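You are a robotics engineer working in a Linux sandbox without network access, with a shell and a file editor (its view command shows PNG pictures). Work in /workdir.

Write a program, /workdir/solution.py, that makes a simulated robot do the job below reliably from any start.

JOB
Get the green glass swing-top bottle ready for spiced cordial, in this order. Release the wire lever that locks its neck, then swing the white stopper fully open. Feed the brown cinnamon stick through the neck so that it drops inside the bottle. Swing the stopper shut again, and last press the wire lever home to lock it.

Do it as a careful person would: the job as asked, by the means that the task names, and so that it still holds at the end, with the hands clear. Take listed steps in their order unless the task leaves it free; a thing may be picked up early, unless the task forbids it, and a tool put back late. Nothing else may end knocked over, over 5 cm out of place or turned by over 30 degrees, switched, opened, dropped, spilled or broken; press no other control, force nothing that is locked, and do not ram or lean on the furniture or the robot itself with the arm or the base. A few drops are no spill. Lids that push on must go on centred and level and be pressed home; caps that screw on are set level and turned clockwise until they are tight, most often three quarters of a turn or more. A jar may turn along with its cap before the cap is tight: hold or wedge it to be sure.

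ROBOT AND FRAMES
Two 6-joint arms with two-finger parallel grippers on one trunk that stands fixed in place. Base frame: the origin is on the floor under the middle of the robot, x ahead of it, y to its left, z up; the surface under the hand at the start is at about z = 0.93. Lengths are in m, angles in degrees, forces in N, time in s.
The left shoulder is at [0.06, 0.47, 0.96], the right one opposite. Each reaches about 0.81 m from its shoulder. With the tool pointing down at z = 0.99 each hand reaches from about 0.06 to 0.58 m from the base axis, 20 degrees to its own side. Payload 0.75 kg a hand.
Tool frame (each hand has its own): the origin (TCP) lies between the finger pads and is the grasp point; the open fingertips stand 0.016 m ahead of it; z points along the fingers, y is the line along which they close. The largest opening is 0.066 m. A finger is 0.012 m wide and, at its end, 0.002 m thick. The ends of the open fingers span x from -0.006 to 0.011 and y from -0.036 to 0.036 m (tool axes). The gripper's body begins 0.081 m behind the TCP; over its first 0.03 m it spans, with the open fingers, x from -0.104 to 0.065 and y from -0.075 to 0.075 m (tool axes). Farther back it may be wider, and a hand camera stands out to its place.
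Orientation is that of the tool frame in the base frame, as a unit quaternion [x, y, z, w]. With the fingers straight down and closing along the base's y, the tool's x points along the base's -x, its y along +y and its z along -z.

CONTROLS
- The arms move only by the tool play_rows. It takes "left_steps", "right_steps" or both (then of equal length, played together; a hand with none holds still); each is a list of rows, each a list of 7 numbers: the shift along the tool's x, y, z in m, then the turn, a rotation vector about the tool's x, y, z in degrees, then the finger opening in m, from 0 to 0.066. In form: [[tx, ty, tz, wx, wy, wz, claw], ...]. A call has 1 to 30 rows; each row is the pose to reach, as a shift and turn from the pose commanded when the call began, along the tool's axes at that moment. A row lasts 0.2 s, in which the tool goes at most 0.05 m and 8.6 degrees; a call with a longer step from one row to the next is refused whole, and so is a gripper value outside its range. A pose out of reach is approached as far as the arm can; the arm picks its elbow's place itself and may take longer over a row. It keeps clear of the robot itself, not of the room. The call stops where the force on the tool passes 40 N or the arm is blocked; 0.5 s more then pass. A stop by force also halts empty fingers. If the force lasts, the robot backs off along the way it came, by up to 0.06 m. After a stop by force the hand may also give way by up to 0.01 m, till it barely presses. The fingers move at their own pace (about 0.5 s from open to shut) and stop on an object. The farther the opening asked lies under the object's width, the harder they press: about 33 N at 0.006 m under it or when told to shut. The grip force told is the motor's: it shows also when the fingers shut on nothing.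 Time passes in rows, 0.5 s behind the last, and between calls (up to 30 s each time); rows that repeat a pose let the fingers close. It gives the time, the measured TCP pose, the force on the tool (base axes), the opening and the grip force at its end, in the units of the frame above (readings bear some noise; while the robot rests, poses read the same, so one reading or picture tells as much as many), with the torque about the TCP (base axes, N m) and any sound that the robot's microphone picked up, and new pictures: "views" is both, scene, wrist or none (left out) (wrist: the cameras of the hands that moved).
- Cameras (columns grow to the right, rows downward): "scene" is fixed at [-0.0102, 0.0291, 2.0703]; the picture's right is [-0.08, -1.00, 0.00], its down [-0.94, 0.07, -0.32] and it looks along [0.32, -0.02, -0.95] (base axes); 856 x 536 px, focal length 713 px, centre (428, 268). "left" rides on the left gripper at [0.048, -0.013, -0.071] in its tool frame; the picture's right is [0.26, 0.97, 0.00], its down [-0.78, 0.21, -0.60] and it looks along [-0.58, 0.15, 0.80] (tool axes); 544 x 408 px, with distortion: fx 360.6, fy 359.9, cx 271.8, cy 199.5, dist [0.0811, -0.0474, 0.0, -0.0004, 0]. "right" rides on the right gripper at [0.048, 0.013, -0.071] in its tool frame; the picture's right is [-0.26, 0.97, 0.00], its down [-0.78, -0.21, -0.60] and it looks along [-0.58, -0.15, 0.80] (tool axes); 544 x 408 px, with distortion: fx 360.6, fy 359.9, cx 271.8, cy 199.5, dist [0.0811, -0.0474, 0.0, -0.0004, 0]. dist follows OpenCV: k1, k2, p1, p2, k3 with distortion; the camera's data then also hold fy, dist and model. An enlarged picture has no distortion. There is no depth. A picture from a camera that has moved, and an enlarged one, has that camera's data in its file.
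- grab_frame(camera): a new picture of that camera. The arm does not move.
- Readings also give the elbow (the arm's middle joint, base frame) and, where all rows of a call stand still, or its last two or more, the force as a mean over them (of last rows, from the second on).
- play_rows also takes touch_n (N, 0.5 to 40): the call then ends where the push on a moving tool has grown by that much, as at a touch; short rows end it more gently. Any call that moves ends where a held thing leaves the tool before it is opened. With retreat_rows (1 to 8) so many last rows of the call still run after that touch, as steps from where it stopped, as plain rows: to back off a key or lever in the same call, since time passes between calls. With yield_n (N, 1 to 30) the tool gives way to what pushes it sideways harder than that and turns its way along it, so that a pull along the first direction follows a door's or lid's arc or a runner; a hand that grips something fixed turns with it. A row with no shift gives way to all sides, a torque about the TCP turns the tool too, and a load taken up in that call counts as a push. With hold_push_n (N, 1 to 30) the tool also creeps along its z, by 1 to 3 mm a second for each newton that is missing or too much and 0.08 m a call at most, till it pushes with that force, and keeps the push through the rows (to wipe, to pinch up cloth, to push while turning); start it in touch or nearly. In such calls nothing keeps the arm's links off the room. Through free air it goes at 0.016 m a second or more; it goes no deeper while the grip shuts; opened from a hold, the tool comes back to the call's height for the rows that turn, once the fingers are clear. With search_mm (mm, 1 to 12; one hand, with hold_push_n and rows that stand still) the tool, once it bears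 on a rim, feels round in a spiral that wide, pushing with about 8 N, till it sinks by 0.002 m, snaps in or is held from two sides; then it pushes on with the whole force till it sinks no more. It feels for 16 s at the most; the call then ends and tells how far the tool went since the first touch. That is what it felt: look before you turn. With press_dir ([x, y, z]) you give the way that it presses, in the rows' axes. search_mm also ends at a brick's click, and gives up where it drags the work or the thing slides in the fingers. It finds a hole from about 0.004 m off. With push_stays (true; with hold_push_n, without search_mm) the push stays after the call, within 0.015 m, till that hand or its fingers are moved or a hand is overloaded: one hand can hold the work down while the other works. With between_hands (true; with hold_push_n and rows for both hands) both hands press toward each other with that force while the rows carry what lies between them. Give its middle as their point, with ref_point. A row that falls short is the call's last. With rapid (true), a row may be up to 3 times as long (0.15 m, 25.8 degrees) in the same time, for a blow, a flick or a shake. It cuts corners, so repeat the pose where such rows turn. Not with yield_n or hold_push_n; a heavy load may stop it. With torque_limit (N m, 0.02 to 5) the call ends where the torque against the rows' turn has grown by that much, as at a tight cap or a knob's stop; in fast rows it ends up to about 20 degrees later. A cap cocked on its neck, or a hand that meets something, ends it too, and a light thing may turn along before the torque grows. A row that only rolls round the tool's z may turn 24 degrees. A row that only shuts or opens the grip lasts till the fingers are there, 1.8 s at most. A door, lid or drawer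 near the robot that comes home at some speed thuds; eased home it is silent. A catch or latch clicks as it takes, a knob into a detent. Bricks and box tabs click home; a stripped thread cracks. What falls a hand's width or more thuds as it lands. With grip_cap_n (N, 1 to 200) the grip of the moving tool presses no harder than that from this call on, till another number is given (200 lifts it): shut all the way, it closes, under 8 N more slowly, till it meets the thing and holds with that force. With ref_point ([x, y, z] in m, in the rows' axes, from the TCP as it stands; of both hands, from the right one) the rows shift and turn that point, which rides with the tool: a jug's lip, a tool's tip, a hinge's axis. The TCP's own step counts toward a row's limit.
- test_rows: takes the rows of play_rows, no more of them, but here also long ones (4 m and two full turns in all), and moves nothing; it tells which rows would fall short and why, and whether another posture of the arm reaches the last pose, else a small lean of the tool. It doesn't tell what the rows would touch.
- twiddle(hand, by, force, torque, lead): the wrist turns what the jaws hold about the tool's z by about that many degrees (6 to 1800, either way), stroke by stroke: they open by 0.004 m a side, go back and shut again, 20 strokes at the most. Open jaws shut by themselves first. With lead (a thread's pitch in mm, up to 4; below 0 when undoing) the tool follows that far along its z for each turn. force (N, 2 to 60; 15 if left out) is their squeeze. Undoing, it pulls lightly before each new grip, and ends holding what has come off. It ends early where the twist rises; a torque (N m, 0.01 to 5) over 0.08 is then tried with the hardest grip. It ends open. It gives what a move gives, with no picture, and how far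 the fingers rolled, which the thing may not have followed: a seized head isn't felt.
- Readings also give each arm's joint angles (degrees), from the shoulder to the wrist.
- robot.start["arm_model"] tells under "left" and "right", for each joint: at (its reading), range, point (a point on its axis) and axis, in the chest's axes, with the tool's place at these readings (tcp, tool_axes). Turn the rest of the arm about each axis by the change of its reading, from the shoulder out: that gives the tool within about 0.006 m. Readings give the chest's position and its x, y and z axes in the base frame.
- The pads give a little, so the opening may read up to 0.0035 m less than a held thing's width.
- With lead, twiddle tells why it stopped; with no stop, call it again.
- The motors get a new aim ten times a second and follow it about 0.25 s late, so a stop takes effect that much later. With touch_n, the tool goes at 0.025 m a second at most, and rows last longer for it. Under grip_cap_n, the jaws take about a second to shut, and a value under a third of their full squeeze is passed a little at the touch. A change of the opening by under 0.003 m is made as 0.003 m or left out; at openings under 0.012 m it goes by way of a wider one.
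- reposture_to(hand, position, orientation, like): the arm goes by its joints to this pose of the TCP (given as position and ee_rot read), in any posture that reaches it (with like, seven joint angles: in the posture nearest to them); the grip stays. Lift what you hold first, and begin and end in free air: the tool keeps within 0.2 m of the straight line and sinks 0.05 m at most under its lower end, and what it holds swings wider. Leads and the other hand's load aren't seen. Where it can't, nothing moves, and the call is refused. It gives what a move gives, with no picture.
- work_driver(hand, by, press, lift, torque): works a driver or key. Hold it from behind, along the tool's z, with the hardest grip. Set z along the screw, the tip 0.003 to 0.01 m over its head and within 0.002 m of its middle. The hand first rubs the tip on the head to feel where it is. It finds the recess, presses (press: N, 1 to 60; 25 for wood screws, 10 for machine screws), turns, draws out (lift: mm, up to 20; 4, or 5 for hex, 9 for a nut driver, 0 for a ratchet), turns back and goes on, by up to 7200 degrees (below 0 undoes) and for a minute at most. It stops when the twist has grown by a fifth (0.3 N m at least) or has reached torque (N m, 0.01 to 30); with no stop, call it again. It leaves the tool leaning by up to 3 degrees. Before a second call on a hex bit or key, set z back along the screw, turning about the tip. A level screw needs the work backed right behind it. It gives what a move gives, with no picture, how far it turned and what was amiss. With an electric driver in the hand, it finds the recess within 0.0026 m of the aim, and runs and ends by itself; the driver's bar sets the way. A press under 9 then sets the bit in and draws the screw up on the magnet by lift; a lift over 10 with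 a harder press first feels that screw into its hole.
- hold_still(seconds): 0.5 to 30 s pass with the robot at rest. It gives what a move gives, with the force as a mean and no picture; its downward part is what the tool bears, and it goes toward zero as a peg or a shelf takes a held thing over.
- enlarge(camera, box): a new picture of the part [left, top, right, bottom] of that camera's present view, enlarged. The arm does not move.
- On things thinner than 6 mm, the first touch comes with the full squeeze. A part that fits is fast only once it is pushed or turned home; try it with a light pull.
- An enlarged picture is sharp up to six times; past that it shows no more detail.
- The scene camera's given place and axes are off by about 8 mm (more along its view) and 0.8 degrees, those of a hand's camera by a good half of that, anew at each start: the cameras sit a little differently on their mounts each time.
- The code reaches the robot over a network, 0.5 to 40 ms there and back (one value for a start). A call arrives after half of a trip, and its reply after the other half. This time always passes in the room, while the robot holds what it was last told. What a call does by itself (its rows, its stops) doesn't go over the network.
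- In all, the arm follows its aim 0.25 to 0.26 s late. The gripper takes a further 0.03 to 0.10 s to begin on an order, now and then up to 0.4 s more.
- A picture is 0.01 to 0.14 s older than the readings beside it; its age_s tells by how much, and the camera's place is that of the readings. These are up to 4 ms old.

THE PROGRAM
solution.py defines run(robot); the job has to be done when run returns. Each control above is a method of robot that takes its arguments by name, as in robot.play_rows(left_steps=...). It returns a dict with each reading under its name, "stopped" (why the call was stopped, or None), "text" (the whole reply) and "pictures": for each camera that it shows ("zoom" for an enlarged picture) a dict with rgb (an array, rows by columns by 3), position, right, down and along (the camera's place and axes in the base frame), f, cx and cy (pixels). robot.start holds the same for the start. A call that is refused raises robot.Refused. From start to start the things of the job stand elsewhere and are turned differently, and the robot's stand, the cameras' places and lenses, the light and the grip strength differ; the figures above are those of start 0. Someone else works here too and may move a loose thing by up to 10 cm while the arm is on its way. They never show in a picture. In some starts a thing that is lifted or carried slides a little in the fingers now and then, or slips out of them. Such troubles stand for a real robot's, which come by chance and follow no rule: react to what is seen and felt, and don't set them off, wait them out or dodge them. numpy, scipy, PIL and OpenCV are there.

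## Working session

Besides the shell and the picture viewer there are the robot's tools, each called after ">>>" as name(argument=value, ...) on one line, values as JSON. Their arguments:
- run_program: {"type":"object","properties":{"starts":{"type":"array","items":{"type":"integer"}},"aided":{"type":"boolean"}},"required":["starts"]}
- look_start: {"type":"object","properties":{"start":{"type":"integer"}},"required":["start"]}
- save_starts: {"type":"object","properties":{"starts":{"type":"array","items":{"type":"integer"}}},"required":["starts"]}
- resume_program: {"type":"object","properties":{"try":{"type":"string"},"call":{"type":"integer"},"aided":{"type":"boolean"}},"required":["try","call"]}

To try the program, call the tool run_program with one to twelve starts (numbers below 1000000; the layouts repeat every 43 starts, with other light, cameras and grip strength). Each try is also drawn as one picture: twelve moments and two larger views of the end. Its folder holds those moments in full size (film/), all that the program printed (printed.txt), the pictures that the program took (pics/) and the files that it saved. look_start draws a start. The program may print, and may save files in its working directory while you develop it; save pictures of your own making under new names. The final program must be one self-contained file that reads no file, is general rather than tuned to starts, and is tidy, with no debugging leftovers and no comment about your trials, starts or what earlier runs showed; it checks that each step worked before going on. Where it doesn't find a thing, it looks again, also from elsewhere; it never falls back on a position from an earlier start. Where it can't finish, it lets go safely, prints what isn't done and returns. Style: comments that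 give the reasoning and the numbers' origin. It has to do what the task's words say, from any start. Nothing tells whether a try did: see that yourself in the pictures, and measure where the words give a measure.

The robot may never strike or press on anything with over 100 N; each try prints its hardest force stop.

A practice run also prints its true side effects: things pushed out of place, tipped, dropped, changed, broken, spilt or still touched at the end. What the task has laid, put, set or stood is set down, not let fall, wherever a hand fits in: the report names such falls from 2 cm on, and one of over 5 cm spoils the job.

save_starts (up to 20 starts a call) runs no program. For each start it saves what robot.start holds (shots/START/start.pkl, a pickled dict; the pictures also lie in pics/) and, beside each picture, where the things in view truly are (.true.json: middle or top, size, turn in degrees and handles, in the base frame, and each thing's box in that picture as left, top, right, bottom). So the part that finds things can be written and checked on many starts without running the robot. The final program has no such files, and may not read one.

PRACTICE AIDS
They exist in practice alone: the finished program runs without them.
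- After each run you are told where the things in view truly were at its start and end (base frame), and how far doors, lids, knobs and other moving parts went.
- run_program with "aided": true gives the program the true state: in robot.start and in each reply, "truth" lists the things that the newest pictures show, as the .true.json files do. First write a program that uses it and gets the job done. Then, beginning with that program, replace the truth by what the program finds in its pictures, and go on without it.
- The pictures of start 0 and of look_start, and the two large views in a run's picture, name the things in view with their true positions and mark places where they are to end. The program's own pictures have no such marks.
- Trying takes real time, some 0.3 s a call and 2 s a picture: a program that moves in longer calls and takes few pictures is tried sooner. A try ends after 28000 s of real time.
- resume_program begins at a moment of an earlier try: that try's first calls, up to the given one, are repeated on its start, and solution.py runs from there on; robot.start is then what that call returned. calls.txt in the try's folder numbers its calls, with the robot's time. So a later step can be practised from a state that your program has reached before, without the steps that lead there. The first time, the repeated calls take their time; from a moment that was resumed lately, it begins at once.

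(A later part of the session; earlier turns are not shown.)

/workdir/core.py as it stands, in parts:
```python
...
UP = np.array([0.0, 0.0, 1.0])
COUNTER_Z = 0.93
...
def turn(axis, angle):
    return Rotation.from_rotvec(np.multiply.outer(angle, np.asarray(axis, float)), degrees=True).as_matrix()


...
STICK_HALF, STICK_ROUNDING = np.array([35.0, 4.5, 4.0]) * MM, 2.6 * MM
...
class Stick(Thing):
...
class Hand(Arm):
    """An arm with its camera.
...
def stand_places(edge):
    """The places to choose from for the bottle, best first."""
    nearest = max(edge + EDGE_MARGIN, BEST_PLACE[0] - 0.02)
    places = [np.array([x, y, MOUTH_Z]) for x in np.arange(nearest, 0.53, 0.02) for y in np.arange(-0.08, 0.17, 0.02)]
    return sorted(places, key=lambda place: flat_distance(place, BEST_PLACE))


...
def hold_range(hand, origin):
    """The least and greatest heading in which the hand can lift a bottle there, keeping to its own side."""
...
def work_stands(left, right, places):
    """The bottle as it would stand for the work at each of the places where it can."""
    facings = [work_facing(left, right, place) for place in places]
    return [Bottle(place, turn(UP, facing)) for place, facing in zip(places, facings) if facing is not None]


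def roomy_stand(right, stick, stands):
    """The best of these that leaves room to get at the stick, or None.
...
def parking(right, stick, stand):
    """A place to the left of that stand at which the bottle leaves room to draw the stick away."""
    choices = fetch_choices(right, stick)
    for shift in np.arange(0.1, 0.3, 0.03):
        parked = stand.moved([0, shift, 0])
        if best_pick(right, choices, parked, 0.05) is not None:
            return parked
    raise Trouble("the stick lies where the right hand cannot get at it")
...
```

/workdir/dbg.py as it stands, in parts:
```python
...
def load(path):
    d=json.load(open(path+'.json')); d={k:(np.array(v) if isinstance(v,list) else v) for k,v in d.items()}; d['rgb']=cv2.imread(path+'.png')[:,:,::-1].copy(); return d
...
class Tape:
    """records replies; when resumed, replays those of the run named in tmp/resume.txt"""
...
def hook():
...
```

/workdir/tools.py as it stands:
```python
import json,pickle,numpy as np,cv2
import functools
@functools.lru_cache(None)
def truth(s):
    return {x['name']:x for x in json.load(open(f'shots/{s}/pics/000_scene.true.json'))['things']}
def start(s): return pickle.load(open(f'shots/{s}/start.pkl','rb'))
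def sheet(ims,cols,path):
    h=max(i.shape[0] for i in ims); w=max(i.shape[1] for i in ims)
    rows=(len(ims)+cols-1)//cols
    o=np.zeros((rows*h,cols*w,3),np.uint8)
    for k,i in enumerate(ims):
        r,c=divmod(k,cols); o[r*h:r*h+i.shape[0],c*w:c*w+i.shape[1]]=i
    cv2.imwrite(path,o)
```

```bash
cd /workdir && cat src/5_poses.py; cat dbg.py
```

```text
# ---------------------------------------------------------------- where the hands go

# The body (68 mm) is wider than the jaws, so the bottle is held by its shoulder, below the lever.
HOLD_DEPTH, HOLD_POINT, HOLD_GAP = 65 * MM, np.array([2.8, 0.0, 4.0]) * MM, 53 * MM
# The shoulder's width grows by so much for each millimetre down: if the bottle slides, the jaws' gap tells.
TAPER = 0.63
# Where it is narrower than this, a finger may be under the lever.
LEAST_HOLD_GAP = 44 * MM
# Headings of the fingers, counted from the lever's side. The two hands come from opposite sides: the
# stopper is taken along its hinge; the lever and the mouth from a little more in front, clear of the glass.
HOLD_SIDE, STOPPER_SIDE, FEED_SIDE, LEVER_SIDE = -45.0, 90.0, 125.0, 125.0
# The lever is worked with one corner of the lower finger, jaws open so that the camera sees past them.
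FINGER_CORNER = np.array([-2.2, 33.0, 16.0]) * MM
# Its way (x, z in the bottle's axes): in between the glass and the lever's bar, then up just inside the
# bar's arc (which ends at z = -6), and on past that by as much as the arm may trail under its drag.
LEVER_LIFT = np.array([[21.5, -47], [22, -41], [24.5, -36], [27, -28], [28, -18], [28, 1]]) * MM
# The cap is rolled this far past its stop: its taper has 4 degrees of play in the fingers, the arm as much again.
PAST_STOP = 8.0
# Where the axis of a stick that was picked off the counter passes between the pads.
PINCH = np.array([2.8, 0.0, 13.0]) * MM
# A hand's camera looks across the fingers; drawn back, the hand keeps its aim in view by shifting so much along x.
SIGHT_SLOPE = 0.4
# Where both arms reach the bottle best, if the counter's edge and the stick allow it.
BEST_PLACE = np.array([0.40, 0.02, MOUTH_Z])
# What is set down keeps this far from the edge: its own half, and what the camera and the arm may be off.
EDGE_MARGIN = 0.065
# A way to get at the stick; led is the stick (or where one would lie between the fingers) with its leading end ahead.
Pick = collections.namedtuple("Pick", "cost led tilt lean how")


def stand_places(edge):
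    """The places to choose from for the bottle, best first."""
    nearest = max(edge + EDGE_MARGIN, BEST_PLACE[0] - 0.02)
    places = [np.array([x, y, MOUTH_Z]) for x in np.arange(nearest, 0.53, 0.02) for y in np.arange(-0.08, 0.17, 0.02)]
    return sorted(places, key=lambda place: flat_distance(place, BEST_PLACE))


def hold_pose(hand, origin, azimuth, back=0.0):
    """Level fingers round the bottle's shoulder, or drawn back and a little up from there."""
    R = tool_axes(azimuth, 0)
    return hand.pose_for(origin - UP * (HOLD_DEPTH - 0.2 * back) - R[:, 2] * back, R, HOLD_POINT)


def hold_range(hand, origin):
    """The least and greatest heading in which the hand can lift a bottle there, keeping to its own side."""
    def reaches(azimuth, back):
        return hand.posture(hold_pose(hand, origin, azimuth, back), WRIST_UP, reach) is not None

    for reach in np.arange(LADEN_REACH, FULL_REACH, 0.0125):
        headings = [a for a in np.arange(-20.0, 101.0, 2.5) * hand.inward if reaches(a, 0.0) and reaches(a, 0.07)]
        if headings:
            return np.array([min(headings), max(headings)])
    return None


def hold_standoff(hand, origin):
    """From where to come at a bottle: straight from the shoulder if it can be, and from far enough
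    to clear it even if it has been moved by 10 cm."""
    straight = heading(origin - hand.shoulder)
    for back, swivel in itertools.product((0.16, 0.12, 0.08), (0, 10, 20, 30, 40)):
        pose = hold_pose(hand, origin, straight - swivel * hand.inward, back)
        q = hand.posture(pose, WRIST_UP, FULL_REACH)
        if q is not None and q[5] < -10:
            return pose
    raise Trouble("the bottle is out of reach")


def reaches_neck(right, pose, reach):
    """Whether the right hand gets to that pose with its wrist up and 5 degrees to spare at each joint.

    At the neck its roll is under 30 degrees; one far above that really lies beyond the stop at -175."""
    q = right.posture(pose, WRIST_UP, reach)
    return q is not None and right.allows(q, 5) and q[6] < 90


def standoff(hand, pose, back):
    """Where to look from, so far back from pose(bottle, back); farther round the bottle if that is out of reach."""
    for swivel in (0, -10, 10, -20, 20, -30):
        p, R = pose(hand.bottle.moved(spin=turn(UP, swivel)), back)
        # Within 2 cm of the aim there is no room for the shift.
        p = p + R[:, 0] * SIGHT_SLOPE * (back - 0.02)
        if reaches_neck(hand, (p, R), FULL_REACH - 0.01):
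            return p, R
    raise TooFar("the bottle's neck is out of reach")


def lever_pose(hand, bottle, x, z, back=0.0):
    R = bottle.axes @ tool_axes(LEVER_SIDE, 0, -90)
    return hand.pose_for(bottle.at([x, -2 * MM, z]) - R[:, 2] * back, R, FINGER_CORNER)


def press_pose(hand, bottle, angle, down=0.0, back=0.0):
    """The finger's underside on the lever's bar: its corner 5 mm inside it, its top face 8 mm above."""
    x, _, z = swung(LEVER_WIRE[2], LEVER_HINGE, angle)
    return lever_pose(hand, bottle, x - 5 * MM, z + 8 * MM - down, back)


def stopper_pose(hand, bottle, angle, side=STOPPER_SIDE, back=0.0):
    """The fingertips on the cap's front and back, between the legs of its bail and 6 mm past its middle."""
    R = bottle.axes @ turn(HINGE_AXIS, angle) @ tool_axes(side, 0)
    return hand.pose_for(bottle.at(swung(UP * 8 * MM, STOPPER_HINGE, angle)) + R[:, 2] * (6 * MM - back), R)


def stopper_side(hand, bottle):
    """Along the hinge, or as little aside from it as lets the wrist roll the stopper open short of its own stop."""
    for side in STOPPER_SIDE - np.array([0, 6, 12, 18]):
        if reaches_neck(hand, stopper_pose(hand, bottle, STOPPER_OPEN + PAST_STOP, side), FULL_REACH):
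            return side
    return STOPPER_SIDE


def pinch_offset(tilt):
    """How far from its middle the stick is pinched, toward the end that goes in first.

    That leaves 29 mm standing out, as much as the camera sees; or more, if the tilt
    means that the fingers will point upward and so have their thick part near the lip."""
    return (6 + 0.25 * tilt) * MM


def pick_pose(hand, stick, tilt, lean, up=0.0):
    """The fingertips on the counter astride the stick, the camera on the side of its leading end.

    The hand tilts along the stick and leans across it; raised, it also draws back to keep it in view."""
    ahead = level(stick.facing)
    R = turn(ahead, lean) @ tool_axes(stick.facing + 180, 90 + tilt)
    spot, away = stick.origin + ahead * pinch_offset(tilt) - UP * STICK_HALF[2], R @ [SIGHT_SLOPE, 0, -1]
    return hand.pose_for(spot + away * up / away[2], R)


def as_picked(tilt):
    """The stick in the tool's axes, as pick_pose means to get it."""
    axes = tool_axes(180, 90 + tilt).T
    return HeldStick(PINCH - axes[:, 0] * pinch_offset(tilt), axes)


def stick_out(held):
    return float((held.origin - PINCH) @ held.axes[:, 0] + STICK_HALF[0])


def feed_pose(hand, bottle, held, side, height, back=0.0, aside=0.0):
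    """The held stick upright on the neck's axis with the pinch at that height, or back and aside from there."""
    R = tool_axes(side, 0)
    R = bottle.axes @ onto(R @ held.axes[:, 0], -UP) @ R
    pinch = held.at([STICK_HALF[0] - stick_out(held), 0, 0])
    return hand.pose_for(bottle.at(UP * height) - R[:, 2] * back - R[:, 1] * aside, R, pinch)


def feed_side(hand, bottle, held):
    """The side from which the hand gets over the mouth without its wrist going straight; None if none."""
    for side in np.arange(FEED_SIDE, 80, -10):
        postures = [hand.posture(feed_pose(hand, bottle, held, side, 0.035, back), WRIST_DOWN, reach)
                    for back, reach in ((0.0, FULL_REACH - 0.01), (0.16, EASY_REACH))]
        if all(q is not None and q[5] > 20 for q in postures):
            return side
    return None


def work_facing(left, right, place):
    """How to turn a bottle at that place for the work; None if the arms can't do it all there.

    Turned too far one way, the lever is out of reach; the other way, the wrist cannot roll the stopper open.
    The right hand is midway with its fingers some 42 degrees inward at the lever. The bottle may end 8 off."""
    for inward in (42, 38, 34, 30):
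        facing = heading(place - right.shoulder) + inward - LEVER_SIDE
        less, more = (Bottle(place, turn(UP, facing + error)) for error in (-8, 8))
        poses = [press_pose(right, more, 70), stopper_pose(right, less, 0),
                 stopper_pose(right, less, STOPPER_OPEN + PAST_STOP, STOPPER_SIDE - 12)]
        if (all(reaches_neck(right, pose, EASY_REACH + 0.015) for pose in poses)
                and left.posture(hold_pose(left, place, facing + HOLD_SIDE), WRIST_UP) is not None):
            return facing
    return None


# The fingers and the gripper's body as boxes in the tool's axes, from the robot's description.
HAND_BOXES = np.array([[[-0.03, -0.05, -0.08], [0.03, 0.05, 0.016]], [[-0.104, -0.075, -0.24], [0.065, 0.075, -0.08]]])


def clearance(right, pose, bottle):
    """How far the right hand and forearm at pose keep from the bottle and the left hand that holds it."""
    # Balls: up the bottle, round its lever and open stopper, and along the left hand.
    back = -level(bottle.facing + HOLD_SIDE)
    centres = [bottle.origin - UP * z for z in (0.0, 0.06, 0.12, 0.18)]
    centres += [bottle.origin - UP * HOLD_DEPTH + back * d for d in (0.05, 0.12, 0.2)]
    radii = np.array([0.05, 0.045, 0.04, 0.04, 0.06, 0.095, 0.09])
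    local = ((centres - pose[0]) @ pose[1])[:, None]
    to_hand = np.linalg.norm(local - np.clip(local, HAND_BOXES[:, 0], HAND_BOXES[:, 1]), axis=-1).min(1) - radii
    # The arm swings in from the right, so the bottle has to be to the left of it or beyond its wrist.
    wrist = right.stretch(pose)
    beyond, beside, _ = (bottle.origin - right.shoulder - wrist) @ turn(UP, heading(wrist))
    return min(to_hand.min(), max(beyond, beside) - 0.1)


def reaches_down(right, led, tilt, lean, reach):
    """The posture for that pick, if the arm has room to come down to it and keeps its wrist bent."""
    q, above = (right.posture(pick_pose(right, led, tilt, lean, up), WRIST_DOWN, most)
                for up, most in ((0.0, reach), (0.07, FULL_REACH)))
    return q if q is not None and above is not None and q[5] > 20 else None


def pick_choices(right, stick):
    """The ways to take the stick for feeding, best first. Leaning more, the upper finger would miss it."""
    choices = []
    for led in (stick, stick.moved(spin=turn(UP, 180))):
        for tilt, lean in itertools.product(range(-12, 19, 6), range(-12, 13, 6)):
            q = reaches_down(right, led, tilt, lean, EASY_REACH)
            if q is not None:
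                # Upright is best; the wrist should also end up near the roll in which it will feed (-100).
                cost = (tilt / 12) ** 2 + (lean / 9) ** 2 + ((q[6] + 60) / 150) ** 2
                choices.append(Pick(cost, led, tilt, lean, "lift"))
    return sorted(choices, key=lambda pick: pick.cost)


def fetch_choices(right, stick):
    """The ways to draw the stick nearer and off the bottle, best first: pinched, or raked by open fingers behind it.

    Tilted by more than 45 degrees, the camera would meet the counter."""
    choices = []
    for spin in (0, 90, 180, 270):
        turned, how = stick.moved(spin=turn(UP, spin)), "rake" if spin % 180 else "drag"
        if abs(wrap(turned.facing - heading(right.shoulder - stick.origin))) < 55:
            for tilt, lean in itertools.product(range(-45, 1, 5), (0,) if how == "rake" else (-12, 0, 12)):
                led = turned.moved(-turned.axes[:, 0] * (pinch_offset(tilt) + 0.025)) if how == "rake" else turned
                for strain, reach in enumerate((EASY_REACH, EASY_REACH + 0.015, FULL_REACH)):
                    if reaches_down(right, led, tilt, lean, reach) is not None:
                        # The detour counts as much as an awkward pick, and so does each step of strain.
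                        cost = 4 + 4 * strain + (tilt / 25) ** 2 + (lean / 9) ** 2
                        choices.append(Pick(cost, led, tilt, lean, how))
    return sorted(choices, key=lambda pick: pick.cost)


def stick_choices(right, stick):
    return pick_choices(right, stick) + fetch_choices(right, stick)


def best_pick(right, choices, bottle, margin):
    """The first choice that keeps clear of the bottle and from which the stick can be fed."""
    for pick in choices:
        if (all(clearance(right, pick_pose(right, *pick[1:4], up), bottle) > margin for up in (0.0, 0.07))
                and (pick.how != "lift" or feed_side(right, bottle, as_picked(pick.tilt)) is not None)):
            return pick
    return None


def work_stands(left, right, places):
    """The bottle as it would stand for the work at each of the places where it can."""
    facings = [work_facing(left, right, place) for place in places]
    return [Bottle(place, turn(UP, facing)) for place, facing in zip(places, facings) if facing is not None]


def roomy_stand(right, stick, stands):
    """The best of these that leaves room to get at the stick, or None.

    That room should cover what the scene camera and the two arms may be off: up to 2 cm each."""
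    choices = stick_choices(right, stick)
    for margin in (0.05, 0.03, 0.015):
        least, best = np.inf, None
        for stand in stands:
            cost = flat_distance(stand.origin, BEST_PLACE) / 0.04
            pick = best_pick(right, choices, stand, margin) if cost < least else None
            if pick is not None and cost + pick.cost < least:
                least, best = cost + pick.cost, stand
        if best is not None:
            return best
    return None


def parking(right, stick, stand):
    """A place to the left of that stand at which the bottle leaves room to draw the stick away."""
    choices = fetch_choices(right, stick)
    for shift in np.arange(0.1, 0.3, 0.03):
        parked = stand.moved([0, shift, 0])
        if best_pick(right, choices, parked, 0.05) is not None:
            return parked
    raise Trouble("the stick lies where the right hand cannot get at it")
from core import *
import core
from tools import *
import pickle,os,glob,sys
np.set_printoptions(precision=4, suppress=True, linewidth=160)
def load(path):
    d=json.load(open(path+'.json')); d={k:(np.array(v) if isinstance(v,list) else v) for k,v in d.items()}; d['rgb']=cv2.imread(path+'.png')[:,:,::-1].copy(); return d
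def dots(im,uv,col=(0,255,0)):
    for p in np.reshape(uv,(-1,2)):
        if np.all(np.abs(p)<5000): cv2.circle(im,tuple(np.round(p).astype(int)),1,col,-1)
def things(t):
    if isinstance(t,dict): t=t.get('things',t)
    return {x['name']:x for x in t} if t else {}
def tr(t,short=0):
    T=things(t);o=''
    for k,n in (('apple bottle wire lever','lever'),('apple bottle stopper','stopper')):
        if k in T: o+=f" {n[0].upper()}{T[k]['now']:.0f}"
    for k in ('apple bottle','cinnamon stick')[:2-short]:
        if k in T: o+=f" {(np.array(T[k]['centre'])*1000).round().astype(int)} y{wrap(T[k]['yaw']-90):.0f} t{T[k]['tilt']}"
    return o
CNT=[0];TAPE=[None]
def save(im,name):
    CNT[0]+=1;cv2.imwrite(f'v{CNT[0]:02d}_{name}.png',im)
def scene(robot,c,half=0.06):
    v=View(enlarge(robot,'scene',View(robot.start['pictures']['scene']),c,half));save(cv2.resize(v.rgb[:,:,::-1],(544,340)),'scene');print('scene',tr(robot.last_truth));return v
def show(run,cols=4,first=0,last=None,scale=0.75,pick=None):
    f=sorted(glob.glob(f'runs/{run}*/v*.png'),key=lambda x:int(x.split('/v')[-1].split('_')[0]))
    f=[x for x in f if int(x.split('/v')[-1].split('_')[0]) in pick] if pick else f[first:last];ims=[]
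    for x in f:
        im=cv2.resize(cv2.imread(x),None,fx=scale,fy=scale,interpolation=cv2.INTER_AREA);cv2.putText(im,x.split('/')[-1][:-4],(4,16),0,0.55,(0,255,255),2);ims.append(im)
    sheet(ims,cols,'tmp/a.png')
def draw(view,b):
    im=view.rgb[:,:,::-1].copy()
    if b is not None:
      for (p,w,h),col in zip(b.outlines(view),((255,255,0),(0,255,255),(255,0,255),(255,0,0),(0,255,0))):
        dots(im,view.project(b.at(p)),col)
    return im
def bs(b):
    return f"{(b.origin*1000).round().astype(int)} tilt {np.degrees(b.axes[:2,2]).round(1)} psi {b.facing:.0f}"+(f" L{b.lever:.0f} S{b.stopper:.0f}" if b.hinges else '')+f" ={b.score:.2f}"
def tape(run):
    f=open(glob.glob(f'/workdir/runs/{run}*/tape.pkl')[0],'rb');items=[]
    try:
        while True: items.append(pickle.load(f))
    except EOFError: pass
    return items
class Tape:
    """records replies; when resumed, replays those of the run named in tmp/resume.txt"""
    def __init__(self,robot):
        self.r=robot;self.Refused=robot.Refused;self.queue=[];self.n=0;self.last_truth=None
        self.start=robot.start;TAPE[0]=self
        self.f=open('tape.pkl','wb')
        if robot.start['time']>0:
            opts=[(l.split(),tape(l.split()[0]+'/../'+l.split()[0])) for l in open('/workdir/tmp/resume.txt') if l.strip()]
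            (name,call),items=min(opts,key=lambda o:abs(o[1][int(o[0][1])][1]['time']-robot.start['time']))
            self.start=items[0];self.queue=items[1:int(call)+1]
            self.out=sys.stdout;sys.stdout=open(os.devnull,'w')
        pickle.dump(self.start,self.f);self.f.flush();self.last_truth=self.start.get('truth')
    def __getattr__(self,name):
        def call(**kw):
            if self.queue:
                n,rep=self.queue.pop(0)
                if not self.queue: sys.stdout=self.out;print('-- live from call',self.n+2)
                if n!=name: sys.stdout=self.out;raise SystemExit(f'tape mismatch {n} {name} {self.n}')
            else: rep=getattr(self.r,name)(**kw)
            self.n+=1;pickle.dump((name,rep),self.f);self.f.flush()
            if rep.get('truth'): self.last_truth=rep['truth']
            if rep.get('stopped') or rep.get('heard'): log('STOP' if rep.get('stopped') else 'heard',rep.get('stopped') or '',rep.get('heard') or '')
            return rep
        return call
def log(*a):
    open('log.txt','a').write(' '.join(str(x) for x in (f'#{TAPE[0].n}',*a))+'\n')
def note(view,n,guess,extra=()):
    T=TAPE[0];t=things(T.last_truth)
    pickle.dump((view,guess,extra,t,n),open(f'look{CNT[0]+1:02d}.pkl','wb'))
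    save(cv2.resize(draw(view,n),(544,408 if view.size[0]==544 else 340)),'b' if n.hinges else 's')
    log(f'v{CNT[0]}','d',((n.origin-guess.origin)*1000).round().astype(int),bs(n),'|',tr(T.last_truth,1) if n.hinges else tr({'things':[t['cinnamon stick']]}) if 'cinnamon stick' in t else '')
def hook():
    best=core.best_fit;last={};depth=[0]
    def wrap_fit(name):
        f=getattr(core,name)
        def g(v,b,*a,**k):
            depth[0]+=1
            try: n=f(v,b,*a,**k)
            finally: depth[0]-=1
            if last.get('group') is None: note(v,n,b,(a,k))
            else: last['group'].append((n,v,b,(a,k)))
            return n
        setattr(core,name,g)
    wrap_fit('fit_bottle');wrap_fit('fit_stick')
    def grouped(name):
        f=getattr(Job,name)
        def g(self,*a,**k):
            last['group']=G=[];r=None
            try:
                r=f(self,*a,**k);return r
            finally:
                last['group']=None
                for kind in (Bottle,Stick):
                    H=[x for x in G if isinstance(x[0],kind)]
                    if H and not (name=='sight_from_above' and kind is Bottle and G[0][0].score>0.3):
                        n,v,b,e=max(H,key=lambda x:x[0].score);note(v,n,b,e)
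                if name=='sight_carried':
                    h=self.holder;log('   base',None if r is None else (r@turn(UP,heading(h.axes[:,2]))*1000).round()[:2],'gap',h.gap,'dz',round((h.bottle.origin[2]-self.lifted.bottle.origin[2])*1000),'hand',round((h.p[2]-self.lifted.p[2])*1000))
                if name in('sight_held','sight_from_above') and G and self.right.gap>0.005:
                    r=self.stick_end()
                    T=things(TAPE[0].last_truth);rel=((np.array(T['cinnamon stick']['centre'])-T['apple bottle']['centre']-UP*0.104)*1000).round() if 'cinnamon stick' in T and 'apple bottle' in T else ''
                    log('   held',(self.held.origin*1000).round(1),self.held.axes[:,0].round(2),'out',round(stick_out(self.held)*1000,1),'end',(r*1000).round(1),'mid',((self.right.point(self.held.origin)-self.right.bottle.origin)*1000).round(),rel,'b=%.2f'%G[0][0].score)
        setattr(Job,name,g)
    grouped('sight_carried');grouped('sight');grouped('sight_held');grouped('sight_from_above')
    follow=Arm.follow
    def logged(h,*a,**k):
        try: follow(h,*a,**k)
        finally: open('moves.txt','a').write(f"#{TAPE[0].n} {h.name[0]} p={h.p} e={((h.p-h.pose_at(h.goal)[0])*1000).round(1)} gap={h.gap} q={h.q.round(0)} sag={h.sag.round(1)} {k}\n")
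    Arm.follow=logged
    for n in [n for n in vars(Job) if n[0]!='_' and n not in('sight','let_go','sight_held','sight_stick','overviews','scene_overview','stick_in','approach','withdraw','steady','set_down','over_stick','back_off','in_hand','keep_held','stick_end','sight_from_above','feed_depth','stick_behind_glass','carrier','recover','slid','sight_carried')]:
        def wrapit(f,n):
            def g(self,*a,**k):
                log(n,*[np.round(x,3) if isinstance(x,(float,np.ndarray)) else getattr(x,'name','') for x in a])
                try: return f(self,*a,**k)
                except Trouble as e: log('TROUBLE',n,e);raise
            return g
        setattr(Job,n,wrapit(getattr(Job,n),n))
def mix(items,cols=4,scale=0.75):
    ims=[]
    for run,ns in items:
        for n in ns:
            x=glob.glob(f'runs/{run}/v{n:02d}_*.png')[0];im=cv2.resize(cv2.imread(x),None,fx=scale,fy=scale,interpolation=cv2.INTER_AREA);cv2.putText(im,f'{run[-7:]} v{n}',(4,16),0,0.55,(0,255,255),2);ims.append(im)
    sheet(ims,cols,'tmp/a.png')

def legacy(names):
    """while the tape replays, these Job methods are those of core_old.py"""
    import core_old,types
    Job.slid=core_old.Job.slid if hasattr(core_old.Job,'slid') else None
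    for n in names:
        def mk(new,old):
            old=types.FunctionType(old.__code__,core.__dict__,n,old.__defaults__)
            return lambda self,*a,**k:(old if TAPE[0].queue else new)(self,*a,**k)
        setattr(Job,n,mk(getattr(Job,n),getattr(core_old.Job,n)))
def pics(run,names,cols=4,scale=0.7):
    ims=[]
    for n in names:
        x=glob.glob(f'runs/{run}/pics/{n:03d}_*.png')[0];im=cv2.resize(cv2.imread(x),(int(544*scale),int(408*scale)),interpolation=cv2.INTER_AREA);cv2.putText(im,x.split('/')[-1][:-4],(4,16),0,0.55,(0,255,255),2);ims.append(im)
    sheet(ims,cols,'tmp/a.png')
```

```bash
cd /workdir && cat > solution.py <<'EOF'
import sys
sys.path.insert(0,'/workdir')
from dbg import *
def run(robot):
    robot=Tape(robot);hook()
    f=core.roomy_stand;n=[0]
    def g(*a):
        n[0]+=1
        return None if n[0]==1 else f(*a)
    core.roomy_stand=g
    core.run(robot)
EOF
tail -25 runs/036_start195/log.txt | cut -c1-170; grep -n "cinnamon\|heard" runs/036_start195/log.txt | cut -c1-150 | tail; cat > tmp/park.py <<'EOF'
from dbg import *
import time
st=pickle.load(open(glob.glob('shots/*/start.pkl')[0],'rb'))
class R: start=st
L,Rr=Hand(R,'left'),Hand(R,'right')
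for edge in (0.25,0.31):
  stands=work_stands(L,Rr,stand_places(edge))
  for xy in ((0.441,0.04),(0.40,0.0),(0.42,0.08),(0.5,0.05),(0.38,0.05)):
    for f in (0,55,90,130):
        t=time.time()
        s=Stick(np.r_[xy,COUNTER_Z+STICK_HALF[2]],turn(UP,f))
        r=roomy_stand(Rr,s,stands)
        if r is None:
            try: p=parking(Rr,s,stands[0]); msg=f'park {p.origin} hold {hold_range(L,p.origin)}'
            except Trouble as e: msg=str(e)
        else: msg=f'stand {r.origin}'
        print(edge,xy,f,msg,round(time.time()-t,1))
EOF
PYTHONPATH=.:$PYTHONPATH python tmp/park.py
```

```text
#189 come_near left
#195 v53 d [-1  1  0] [ 382  100 1131] tilt [-0.   0.1] psi -32 L-0 S-1 =0.44 |  L-0 S-0 [ 383  100 1032] y-32 t0
#195 bring left  [0.4   0.02  1.136]
#195 stroke left -55.268 [0.37  0.017 1.135] 21.529
#195 take_hold left -55.268
#197 v54 d [-1 -1  1] [ 381   99 1132] tilt [ 0.9 -1. ] psi -32 L-0 S-0 =0.44 |  L-0 S-0 [ 383  100 1032] y-32 t0
#199 v55 d [ 0 -1  0] [ 381   99 1134] tilt [-0.6  0.2] psi -33 L-0 S-1 =0.42 |  L-0 S-0 [ 383  100 1032] y-32 t0
#201 v56 d [-1  1 -2] [ 381  100 1132] tilt [-0.4  0.6] psi -32 L-0 S-1 =0.41 |  L-0 S-0 [ 383  100 1032] y-32 t0
#202 carry left -55.268 [0.37  0.017 1.135] 21.529
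#204 v57 d [ -1 -11   1] [ 380   98 1141] tilt [-0.5 -0.1] psi -32 L0 S-2 =0.43 |  L-0 S-0 [ 382  100 1042] y-32 t0
#204    base [0. 1.] gap 0.0508 dz 9 hand 9
#206 v58 d [ 8 -6  2] [ 379   99 1148] tilt [-1.1  0.8] psi -32 L0 S-1 =0.44 |  L-0 S-0 [ 383   99 1049] y-32 t1
#206    base [3. 1.] gap 0.0508 dz 16 hand 16
#208 v59 d [ -1 -12   1] [ 376   80 1151] tilt [-1.4  0.8] psi -27 L-0 S-2 =0.44 |  L-0 S-0 [ 380   81 1052] y-26 t1
#208    base [4. 1.] gap 0.0512 dz 19 hand 19
#210 v60 d [-10  -6   1] [ 374   59 1150] tilt [-1.1  0.7] psi -21 L-0 S-1 =0.41 |  L-0 S-0 [ 378   60 1050] y-21 t1
#210    base [3. 0.] gap 0.0512 dz 18 hand 18
#212 v61 d [ -1 -12   1] [ 371   39 1149] tilt [-1.4  0.5] psi -16 L-0 S-2 =0.40 |  L-0 S-0 [ 375   41 1048] y-15 t1
#212    base [3. 1.] gap 0.0512 dz 17 hand 17
#214 v62 d [ -1 -12   2] [ 369   17 1149] tilt [-1.2  0.2] psi -10 L-0 S-1 =0.39 |  L-0 S-0 [ 372   21 1047] y-10 t1
#214    base [3. 1.] gap 0.0512 dz 17 hand 17
#219 v63 d [ 1 -2  2] [ 370   16 1135] tilt [-0.9  0.1] psi -11 L-1 S-1 =0.39 |  L-0 S-0 [ 372   19 1033] y-10 t0
#219    base [2. 1.] gap 0.0508 dz 3 hand 2
#222 v64 d [-2 -1  1] [ 371   15 1136] tilt [-0.3 -0.3] psi -9 L-5 S-0 =0.40 |  L-0 S-0 [ 373   19 1032] y-10 t0
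#224 v65 d [-2  0  1] [ 369   15 1136] tilt [-0.9  0.6] psi -11 L-0 S-1 =0.57 |  L-0 S-0 [ 373   19 1032] y-10 t0
75:#140 heard  thud
85:#173 heard  thud
90:#185 heard  click
0.25 (0.441, 0.04) 0 park [0.4    0.18   1.1365] hold [-100.   20.] 0.5
0.25 (0.441, 0.04) 55 park [0.4    0.18   1.1365] hold [-100.   20.] 1.0
0.25 (0.441, 0.04) 90 park [0.4    0.18   1.1365] hold [-100.   20.] 0.7
0.25 (0.441, 0.04) 130 park [0.4    0.24   1.1365] hold [-90.  20.] 0.2
0.25 (0.4, 0.0) 0 stand [0.38   0.12   1.1365] 1.1
0.25 (0.4, 0.0) 55 stand [0.38   0.12   1.1365] 1.0
0.25 (0.4, 0.0) 90 stand [0.38   0.12   1.1365] 0.6
0.25 (0.4, 0.0) 130 stand [0.38   0.12   1.1365] 0.4
0.25 (0.42, 0.08) 0 park [0.4    0.24   1.1365] hold [-90.  20.] 0.1
0.25 (0.42, 0.08) 55 park [0.4    0.24   1.1365] hold [-90.  20.] 0.7
0.25 (0.42, 0.08) 90 park [0.4    0.21   1.1365] hold [-95.  20.] 0.5
0.25 (0.42, 0.08) 130 park [0.4    0.27   1.1365] hold [-85.  20.] 0.2
0.25 (0.5, 0.05) 0 park [0.4    0.21   1.1365] hold [-95.  20.] 0.1
0.25 (0.5, 0.05) 55 stand [0.38   0.1    1.1365] 0.3
0.25 (0.5, 0.05) 90 stand [0.38   0.12   1.1365] 0.1
0.25 (0.5, 0.05) 130 park [0.4    0.21   1.1365] hold [-95.  20.] 0.1
0.25 (0.38, 0.05) 0 park [0.4    0.21   1.1365] hold [-95.  20.] 0.3
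0.25 (0.38, 0.05) 55 stand [0.52   0.02   1.1365] 0.8
0.25 (0.38, 0.05) 90 stand [0.52   0.02   1.1365] 0.7
0.25 (0.38, 0.05) 130 stand [0.52   0.02   1.1365] 0.3
0.31 (0.441, 0.04) 0 park [0.4    0.18   1.1365] hold [-100.   20.] 0.5
0.31 (0.441, 0.04) 55 park [0.4    0.18   1.1365] hold [-100.   20.] 1.0
0.31 (0.441, 0.04) 90 park [0.4    0.18   1.1365] hold [-100.   20.] 0.7
0.31 (0.441, 0.04) 130 park [0.4    0.24   1.1365] hold [-90.  20.] 0.2
0.31 (0.4, 0.0) 0 stand [0.38   0.12   1.1365] 1.1
0.31 (0.4, 0.0) 55 stand [0.38   0.12   1.1365] 1.0
0.31 (0.4, 0.0) 90 stand [0.38   0.12   1.1365] 0.6
0.31 (0.4, 0.0) 130 stand [0.38   0.12   1.1365] 0.5
0.31 (0.42, 0.08) 0 park [0.4    0.24   1.1365] hold [-90.  20.] 0.1
0.31 (0.42, 0.08) 55 park [0.4    0.24   1.1365] hold [-90.  20.] 0.7
0.31 (0.42, 0.08) 90 park [0.4    0.21   1.1365] hold [-95.  20.] 0.5
0.31 (0.42, 0.08) 130 park [0.4    0.27   1.1365] hold [-85.  20.] 0.2
0.31 (0.5, 0.05) 0 park [0.4    0.21   1.1365] hold [-95.  20.] 0.1
0.31 (0.5, 0.05) 55 stand [0.38   0.1    1.1365] 0.3
0.31 (0.5, 0.05) 90 stand [0.38   0.12   1.1365] 0.1
0.31 (0.5, 0.05) 130 park [0.4    0.21   1.1365] hold [-95.  20.] 0.1
0.31 (0.38, 0.05) 0 park [0.4    0.21   1.1365] hold [-95.  20.] 0.3
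0.31 (0.38, 0.05) 55 stand [0.52   0.02   1.1365] 0.7
0.31 (0.38, 0.05) 90 stand [0.52   0.02   1.1365] 0.7
0.31 (0.38, 0.05) 130 stand [0.52   0.02   1.1365] 0.3
```

>>> run_program(starts=[195,145,0,20], aided=true)

```text
start 195: the program ran to its end; ended at 509 s after 330 calls; force stops 0; side effects: none; picture: runs/037_start195/film.png
truly, at the start (base frame, m): apple bottle wire lever middle [0.388, 0.018, 1.107], turned to -0.0 degrees (shut 0.0, open 60.0); apple bottle stopper middle [0.371, 0.021, 1.142], turned to -0.0 degrees (shut 0.0, open 130.0); cinnamon stick middle [0.459, -0.055, 0.934], turned 146.0 degrees; apple bottle middle [0.372, 0.021, 1.032], turned 80.0 degrees; pistachio middle [0.603, 0.485, 0.942], turned -120.0 degrees; pistachio middle [0.603, 0.509, 0.942], turned -100.0 degrees; pistachio middle [0.613, 0.497, 0.941], turned -86.0 degrees; pistachio middle [0.619, 0.474, 0.942], turned -68.0 degrees; pistachio middle [0.617, 0.527, 0.942], turned 174.0 degrees; pistachio middle [0.626, 0.484, 0.941], turned -33.0 degrees; grey bowl middle [0.635, 0.497, 0.962], turned 0.0 degrees; pistachio middle [0.624, 0.516, 0.941], turned -148.0 degrees; pistachio middle [0.634, 0.469, 0.942], turned 30.0 degrees; pistachio middle [0.636, 0.497, 0.941], turned 92.0 degrees; grounds cup middle [0.636, -0.45, 0.967], turned -90.0 degrees; coffee mill middle [0.66, -0.45, 1.011], turned -90.0 degrees
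truly, at the end (base frame, m): apple bottle wire lever middle [0.393, 0.012, 1.107], turned to -0.0 degrees (shut 0.0, open 60.0); apple bottle stopper middle [0.376, 0.015, 1.142], turned to -0.0 degrees (shut 0.0, open 130.0); cinnamon stick middle [0.375, 0.028, 0.969], turned -156.0 degrees; apple bottle middle [0.377, 0.015, 1.032], turned 80.0 degrees; pistachio middle [0.603, 0.485, 0.942], turned -120.0 degrees; pistachio middle [0.603, 0.509, 0.942], turned -100.0 degrees; pistachio middle [0.613, 0.497, 0.941], turned -86.0 degrees; pistachio middle [0.619, 0.474, 0.942], turned -68.0 degrees; pistachio middle [0.617, 0.527, 0.942], turned 174.0 degrees; pistachio middle [0.626, 0.484, 0.941], turned -33.0 degrees; grey bowl middle [0.635, 0.497, 0.962], turned 0.0 degrees; pistachio middle [0.624, 0.516, 0.941], turned -148.0 degrees; pistachio middle [0.634, 0.469, 0.942], turned 30.0 degrees; pistachio middle [0.636, 0.497, 0.941], turned 92.0 degrees; grounds cup middle [0.636, -0.45, 0.967], turned -90.0 degrees; coffee mill middle [0.66, -0.45, 1.011], turned -90.0 degrees
truly, parts that move: apple bottle wire lever turns from 0 (shut) to 60 (open) degrees: -0 at the start, -0 to 60 on the way, -0 at the end; apple bottle stopper turns from 0 (shut) to 130 (open) degrees: -0 at the start, -0 to 130 on the way, -0 at the end; mug wall cupboard flap turns from 0 (shut) to 85 (open) degrees: 0 at the start, 0 to 0 on the way, 0 at the end; baking cabinet top drawer slides from 0 (shut) to 400 (open) mm: 0 at the start, 0 to 0 on the way, 0 at the end; drawer unit top drawer slides from 0 (shut) to 400 (open) mm: 0 at the start, 0 to 0 on the way, 0 at the end
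Done.

start 145: the program ran to its end; ended at 613 s after 396 calls; force stops 0; side effects: none; picture: runs/037_start145/film.png
truly, at the start (base frame, m): apple bottle wire lever middle [0.369, 0.012, 1.107], turned to -0.0 degrees (shut 0.0, open 60.0); apple bottle stopper middle [0.385, 0.006, 1.142], turned to -0.0 degrees (shut 0.0, open 130.0); cinnamon stick middle [0.451, -0.047, 0.934], turned 0.0 degrees; apple bottle middle [0.384, 0.006, 1.032], turned -112.0 degrees; pistachio middle [0.653, 0.485, 0.942], turned -120.0 degrees; pistachio middle [0.653, 0.509, 0.942], turned -100.0 degrees; pistachio middle [0.663, 0.497, 0.941], turned -86.0 degrees; pistachio middle [0.669, 0.474, 0.942], turned -68.0 degrees; pistachio middle [0.667, 0.527, 0.942], turned 174.0 degrees; pistachio middle [0.676, 0.484, 0.941], turned -33.0 degrees; pistachio middle [0.674, 0.516, 0.941], turned -148.0 degrees; grey bowl middle [0.685, 0.497, 0.962], turned 0.0 degrees; pistachio middle [0.684, 0.469, 0.942], turned 30.0 degrees; pistachio middle [0.686, 0.497, 0.941], turned 92.0 degrees; pistachio middle [0.685, 0.531, 0.943], turned 116.0 degrees; grounds cup middle [0.686, -0.45, 0.967], turned -90.0 degrees
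truly, at the end (base frame, m): apple bottle wire lever middle [0.358, 0.01, 1.107], turned to 0.0 degrees (shut 0.0, open 60.0); apple bottle stopper middle [0.373, 0.002, 1.142], turned to -0.0 degrees (shut 0.0, open 130.0); apple bottle middle [0.372, 0.002, 1.032], turned -116.0 degrees; pistachio middle [0.653, 0.485, 0.942], turned -120.0 degrees; pistachio middle [0.653, 0.509, 0.942], turned -100.0 degrees; pistachio middle [0.663, 0.497, 0.941], turned -86.0 degrees; pistachio middle [0.669, 0.474, 0.942], turned -68.0 degrees; pistachio middle [0.667, 0.527, 0.942], turned 174.0 degrees; pistachio middle [0.676, 0.484, 0.941], turned -33.0 degrees; pistachio middle [0.674, 0.516, 0.941], turned -148.0 degrees; grey bowl middle [0.685, 0.497, 0.962], turned 0.0 degrees; pistachio middle [0.684, 0.469, 0.942], turned 30.0 degrees; pistachio middle [0.686, 0.497, 0.941], turned 92.0 degrees; pistachio middle [0.685, 0.531, 0.943], turned 116.0 degrees; grounds cup middle [0.686, -0.45, 0.967], turned -90.0 degrees; coffee mill middle [0.71, -0.45, 1.011], turned -90.0 degrees
truly, parts that move: apple bottle wire lever turns from 0 (shut) to 60 (open) degrees: -0 at the start, -0 to 60 on the way, 0 at the end; apple bottle stopper turns from 0 (shut) to 130 (open) degrees: -0 at the start, -0 to 130 on the way, -0 at the end; drawer unit top drawer slides from 0 (shut) to 400 (open) mm: 0 at the start, 0 to 0 on the way, 0 at the end; baking cabinet top drawer slides from 0 (shut) to 400 (open) mm: 0 at the start, 0 to 0 on the way, 0 at the end; drawer unit third drawer slides from 0 (shut) to 400 (open) mm: 0 at the start, 0 to 0 on the way, 0 at the end; coffee mill crank turns from 0 (shut) to 360 (open) degrees: -0 at the start, -0 to -0 on the way,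 -0 at the end
Done.

start 0: the program ran to its end; ended at 561 s after 361 calls; force stops 0; side effects: none; picture: runs/037_start0/film.png
truly, at the start (base frame, m): apple bottle wire lever middle [0.337, -0.028, 1.107], turned to -0.0 degrees (shut 0.0, open 60.0); apple bottle stopper middle [0.354, -0.032, 1.142], turned to -0.0 degrees (shut 0.0, open 130.0); cinnamon stick middle [0.425, -0.225, 0.934], turned 40.0 degrees; apple bottle middle [0.353, -0.032, 1.032], turned -103.0 degrees; coffee mill crank middle [0.66, -0.506, 1.119], turned to -0.0 degrees (shut 0.0, open 360.0); pistachio middle [0.603, 0.485, 0.942], turned -120.0 degrees; pistachio middle [0.603, 0.509, 0.942], turned -100.0 degrees; pistachio middle [0.613, 0.497, 0.941], turned -86.0 degrees; pistachio middle [0.619, 0.474, 0.942], turned -68.0 degrees; pistachio middle [0.617, 0.527, 0.942], turned 174.0 degrees; pistachio middle [0.626, 0.484, 0.941], turned -33.0 degrees; grey bowl middle [0.635, 0.497, 0.962], turned 0.0 degrees; pistachio middle [0.624, 0.516, 0.941], turned -148.0 degrees; pistachio middle [0.634, 0.469, 0.942], turned 30.0 degrees; pistachio middle [0.636, 0.497, 0.941], turned 92.0 degrees; pistachio middle [0.635, 0.531, 0.943], turned 116.0 degrees
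truly, at the end (base frame, m): apple bottle wire lever middle [0.342, -0.035, 1.107], turned to -0.0 degrees (shut 0.0, open 60.0); apple bottle stopper middle [0.359, -0.039, 1.142], turned to -0.0 degrees (shut 0.0, open 130.0); cinnamon stick middle [0.35, -0.049, 0.969], turned -126.0 degrees; apple bottle middle [0.358, -0.039, 1.032], turned -103.0 degrees; coffee mill crank middle [0.66, -0.506, 1.119], turned to -0.0 degrees (shut 0.0, open 360.0); pistachio middle [0.603, 0.485, 0.942], turned -120.0 degrees; pistachio middle [0.603, 0.509, 0.942], turned -100.0 degrees; pistachio middle [0.613, 0.497, 0.941], turned -86.0 degrees; pistachio middle [0.619, 0.474, 0.942], turned -68.0 degrees; pistachio middle [0.617, 0.527, 0.942], turned 174.0 degrees; pistachio middle [0.626, 0.484, 0.941], turned -33.0 degrees; grey bowl middle [0.635, 0.497, 0.962], turned 0.0 degrees; pistachio middle [0.624, 0.516, 0.941], turned -148.0 degrees; pistachio middle [0.634, 0.469, 0.942], turned 30.0 degrees; pistachio middle [0.636, 0.497, 0.941], turned 92.0 degrees; grounds cup middle [0.636, -0.45, 0.967], turned -90.0 degrees
truly, parts that move: apple bottle wire lever turns from 0 (shut) to 60 (open) degrees: -0 at the start, -0 to 60 on the way, -0 at the end; apple bottle stopper turns from 0 (shut) to 130 (open) degrees: -0 at the start, -0 to 130 on the way, -0 at the end; coffee mill crank turns from 0 (shut) to 360 (open) degrees: -0 at the start, -0 to -0 on the way, -0 at the end; baking cabinet top drawer slides from 0 (shut) to 400 (open) mm: 0 at the start, 0 to 0 on the way, 0 at the end; drawer unit top drawer slides from 0 (shut) to 400 (open) mm: 0 at the start, 0 to 0 on the way, 0 at the end; mug wall cupboard flap turns from 0 (shut) to 85 (open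) degrees: 0 at the start, 0 to 0 on the way, 0 at the end
Done.

start 20: the program ran to its end; ended at 454 s after 288 calls; force stops 0; side effects: none; picture: runs/037_start20/film.png
truly, at the start (base frame, m): apple bottle wire lever middle [0.348, 0.072, 1.107], turned to -0.0 degrees (shut 0.0, open 60.0); apple bottle stopper middle [0.356, 0.087, 1.142], turned to -0.0 degrees (shut 0.0, open 130.0); cinnamon stick middle [0.343, -0.163, 0.934], turned -141.0 degrees; apple bottle middle [0.356, 0.086, 1.032], turned -30.0 degrees; coffee mill crank middle [0.66, -0.556, 1.119], turned to -0.0 degrees (shut 0.0, open 360.0); pistachio middle [0.603, 0.459, 0.942], turned -100.0 degrees; pistachio middle [0.603, 0.435, 0.942], turned -120.0 degrees; pistachio middle [0.613, 0.447, 0.941], turned -86.0 degrees; pistachio middle [0.617, 0.477, 0.942], turned 174.0 degrees; pistachio middle [0.619, 0.424, 0.942], turned -68.0 degrees; pistachio middle [0.624, 0.466, 0.941], turned -148.0 degrees; grey bowl middle [0.635, 0.447, 0.962], turned 0.0 degrees; pistachio middle [0.626, 0.434, 0.941], turned -33.0 degrees; pistachio middle [0.635, 0.481, 0.943], turned 116.0 degrees; pistachio middle [0.636, 0.447, 0.941], turned 92.0 degrees; pistachio middle [0.634, 0.419, 0.942], turned 30.0 degrees
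truly, at the end (base frame, m): apple bottle wire lever middle [0.341, 0.068, 1.107], turned to -0.0 degrees (shut 0.0, open 60.0); apple bottle stopper middle [0.35, 0.083, 1.142], turned to -0.0 degrees (shut 0.0, open 130.0); cinnamon stick middle [0.35, 0.083, 0.961], turned 28.0 degrees; apple bottle middle [0.35, 0.083, 1.032], turned -31.0 degrees; coffee mill crank middle [0.66, -0.556, 1.119], turned to -0.0 degrees (shut 0.0, open 360.0); pistachio middle [0.603, 0.459, 0.942], turned -100.0 degrees; pistachio middle [0.603, 0.435, 0.942], turned -120.0 degrees; pistachio middle [0.613, 0.447, 0.941], turned -86.0 degrees; pistachio middle [0.617, 0.477, 0.942], turned 174.0 degrees; pistachio middle [0.619, 0.424, 0.942], turned -68.0 degrees; pistachio middle [0.624, 0.466, 0.941], turned -148.0 degrees; grey bowl middle [0.635, 0.447, 0.962], turned 0.0 degrees; pistachio middle [0.626, 0.434, 0.941], turned -33.0 degrees; pistachio middle [0.635, 0.481, 0.943], turned 116.0 degrees; pistachio middle [0.636, 0.447, 0.941], turned 92.0 degrees; grounds cup middle [0.636, -0.5, 0.967], turned -90.0 degrees
truly, parts that move: apple bottle wire lever turns from 0 (shut) to 60 (open) degrees: -0 at the start, -0 to 60 on the way, -0 at the end; apple bottle stopper turns from 0 (shut) to 130 (open) degrees: -0 at the start, -0 to 130 on the way, -0 at the end; coffee mill crank turns from 0 (shut) to 360 (open) degrees: -0 at the start, -0 to -0 on the way, -0 at the end; drawer unit top drawer slides from 0 (shut) to 400 (open) mm: 0 at the start, 0 to 0 on the way, 0 at the end; baking cabinet top drawer slides from 0 (shut) to 400 (open) mm: 0 at the start, 0 to 0 on the way, 0 at the end
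Done.
```

```bash
cd /workdir && cp core.py solution.py; for s in 195 145 0 20; do echo == $s; cut -c1-140 runs/037_start$s/log.txt | grep -v "^#[0-9]* v[0-9]* d \[.*tilt.*L.* |.*xxx" | grep -E "TROUBLE|bring|draw|plan_stand|heard|STOP|drop_stick|reach_stick|pick_stick" ; done; grep -n "cinnamon\|9[67][0-9]\] y" runs/037_start145/log.txt | tail -3
```

```text
== 195
#0 plan_stand
#9 bring left  [0.4   0.12  1.136]
#52 draw_stick 
#52 reach_stick 
#86 bring left  [0.42  0.08  1.136]
#161 pick_stick
#167 reach_stick 
#210 drop_stick
#211 heard  thud
#241 heard  thud
#254 heard  click
#264 bring left  [0.4   0.02  1.136]
#273 STOP stopped in row 5 (left hand): the held thing left the tool; the commanded pose is now the measured one 
#273 TROUBLE carry the left arm was stopped: stopped in row 5 (left hand): the held thing left the tool; the commanded pose is now the measu
#288 STOP stopped in row 5 (left hand): the held thing left the tool; the commanded pose is now the measured one 
#288 TROUBLE carry the left arm was stopped: stopped in row 5 (left hand): the held thing left the tool; the commanded pose is now the measu
== 145
#0 plan_stand
#9 bring left  [0.425 0.12  1.136]
#56 draw_stick 
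#56 reach_stick 
#87 bring left  [0.425 0.08  1.136]
#222 pick_stick
#229 reach_stick 
#267 drop_stick
#268 heard  thud
#296 heard  thud
#309 heard  click
#319 bring left  [0.425 0.02  1.136]
== 0
#0 plan_stand
#9 bring left  [0.4   0.12  1.136]
#56 draw_stick 
#56 reach_stick 
#89 bring left  [0.4   0.02  1.136]
#188 pick_stick
#194 reach_stick 
#233 drop_stick
#234 heard  thud
#260 heard  thud
#275 heard  click
#285 bring left  [0.4   0.02  1.136]
== 20
#0 plan_stand
#10 bring left  [0.4   0.12  1.136]
#47 draw_stick 
#47 reach_stick 
#78 bring left  [0.4   0.02  1.136]
#157 pick_stick
#163 reach_stick 
#204 drop_stick
#205 heard  thud
#234 heard  thud
#246 heard  click
#256 bring left  [0.4   0.02  1.136]
154:#277 v85 d [-7  1 -2] [461 227 932] tilt [  2.6 -10.4] psi 11 =0.45 |  [434  74 967] y-65 t116
155:#278 v86 d [-1  1  4] [371 125 938] tilt [-2.  -0.7] psi 80 =0.07 |  [434  74 967] y-65 t116
156:#279 v87 d [ 8  5 -9] [398 217 925] tilt [ 2.9 -9.6] psi 11 =0.42 |  [434  74 967] y-65 t116
```

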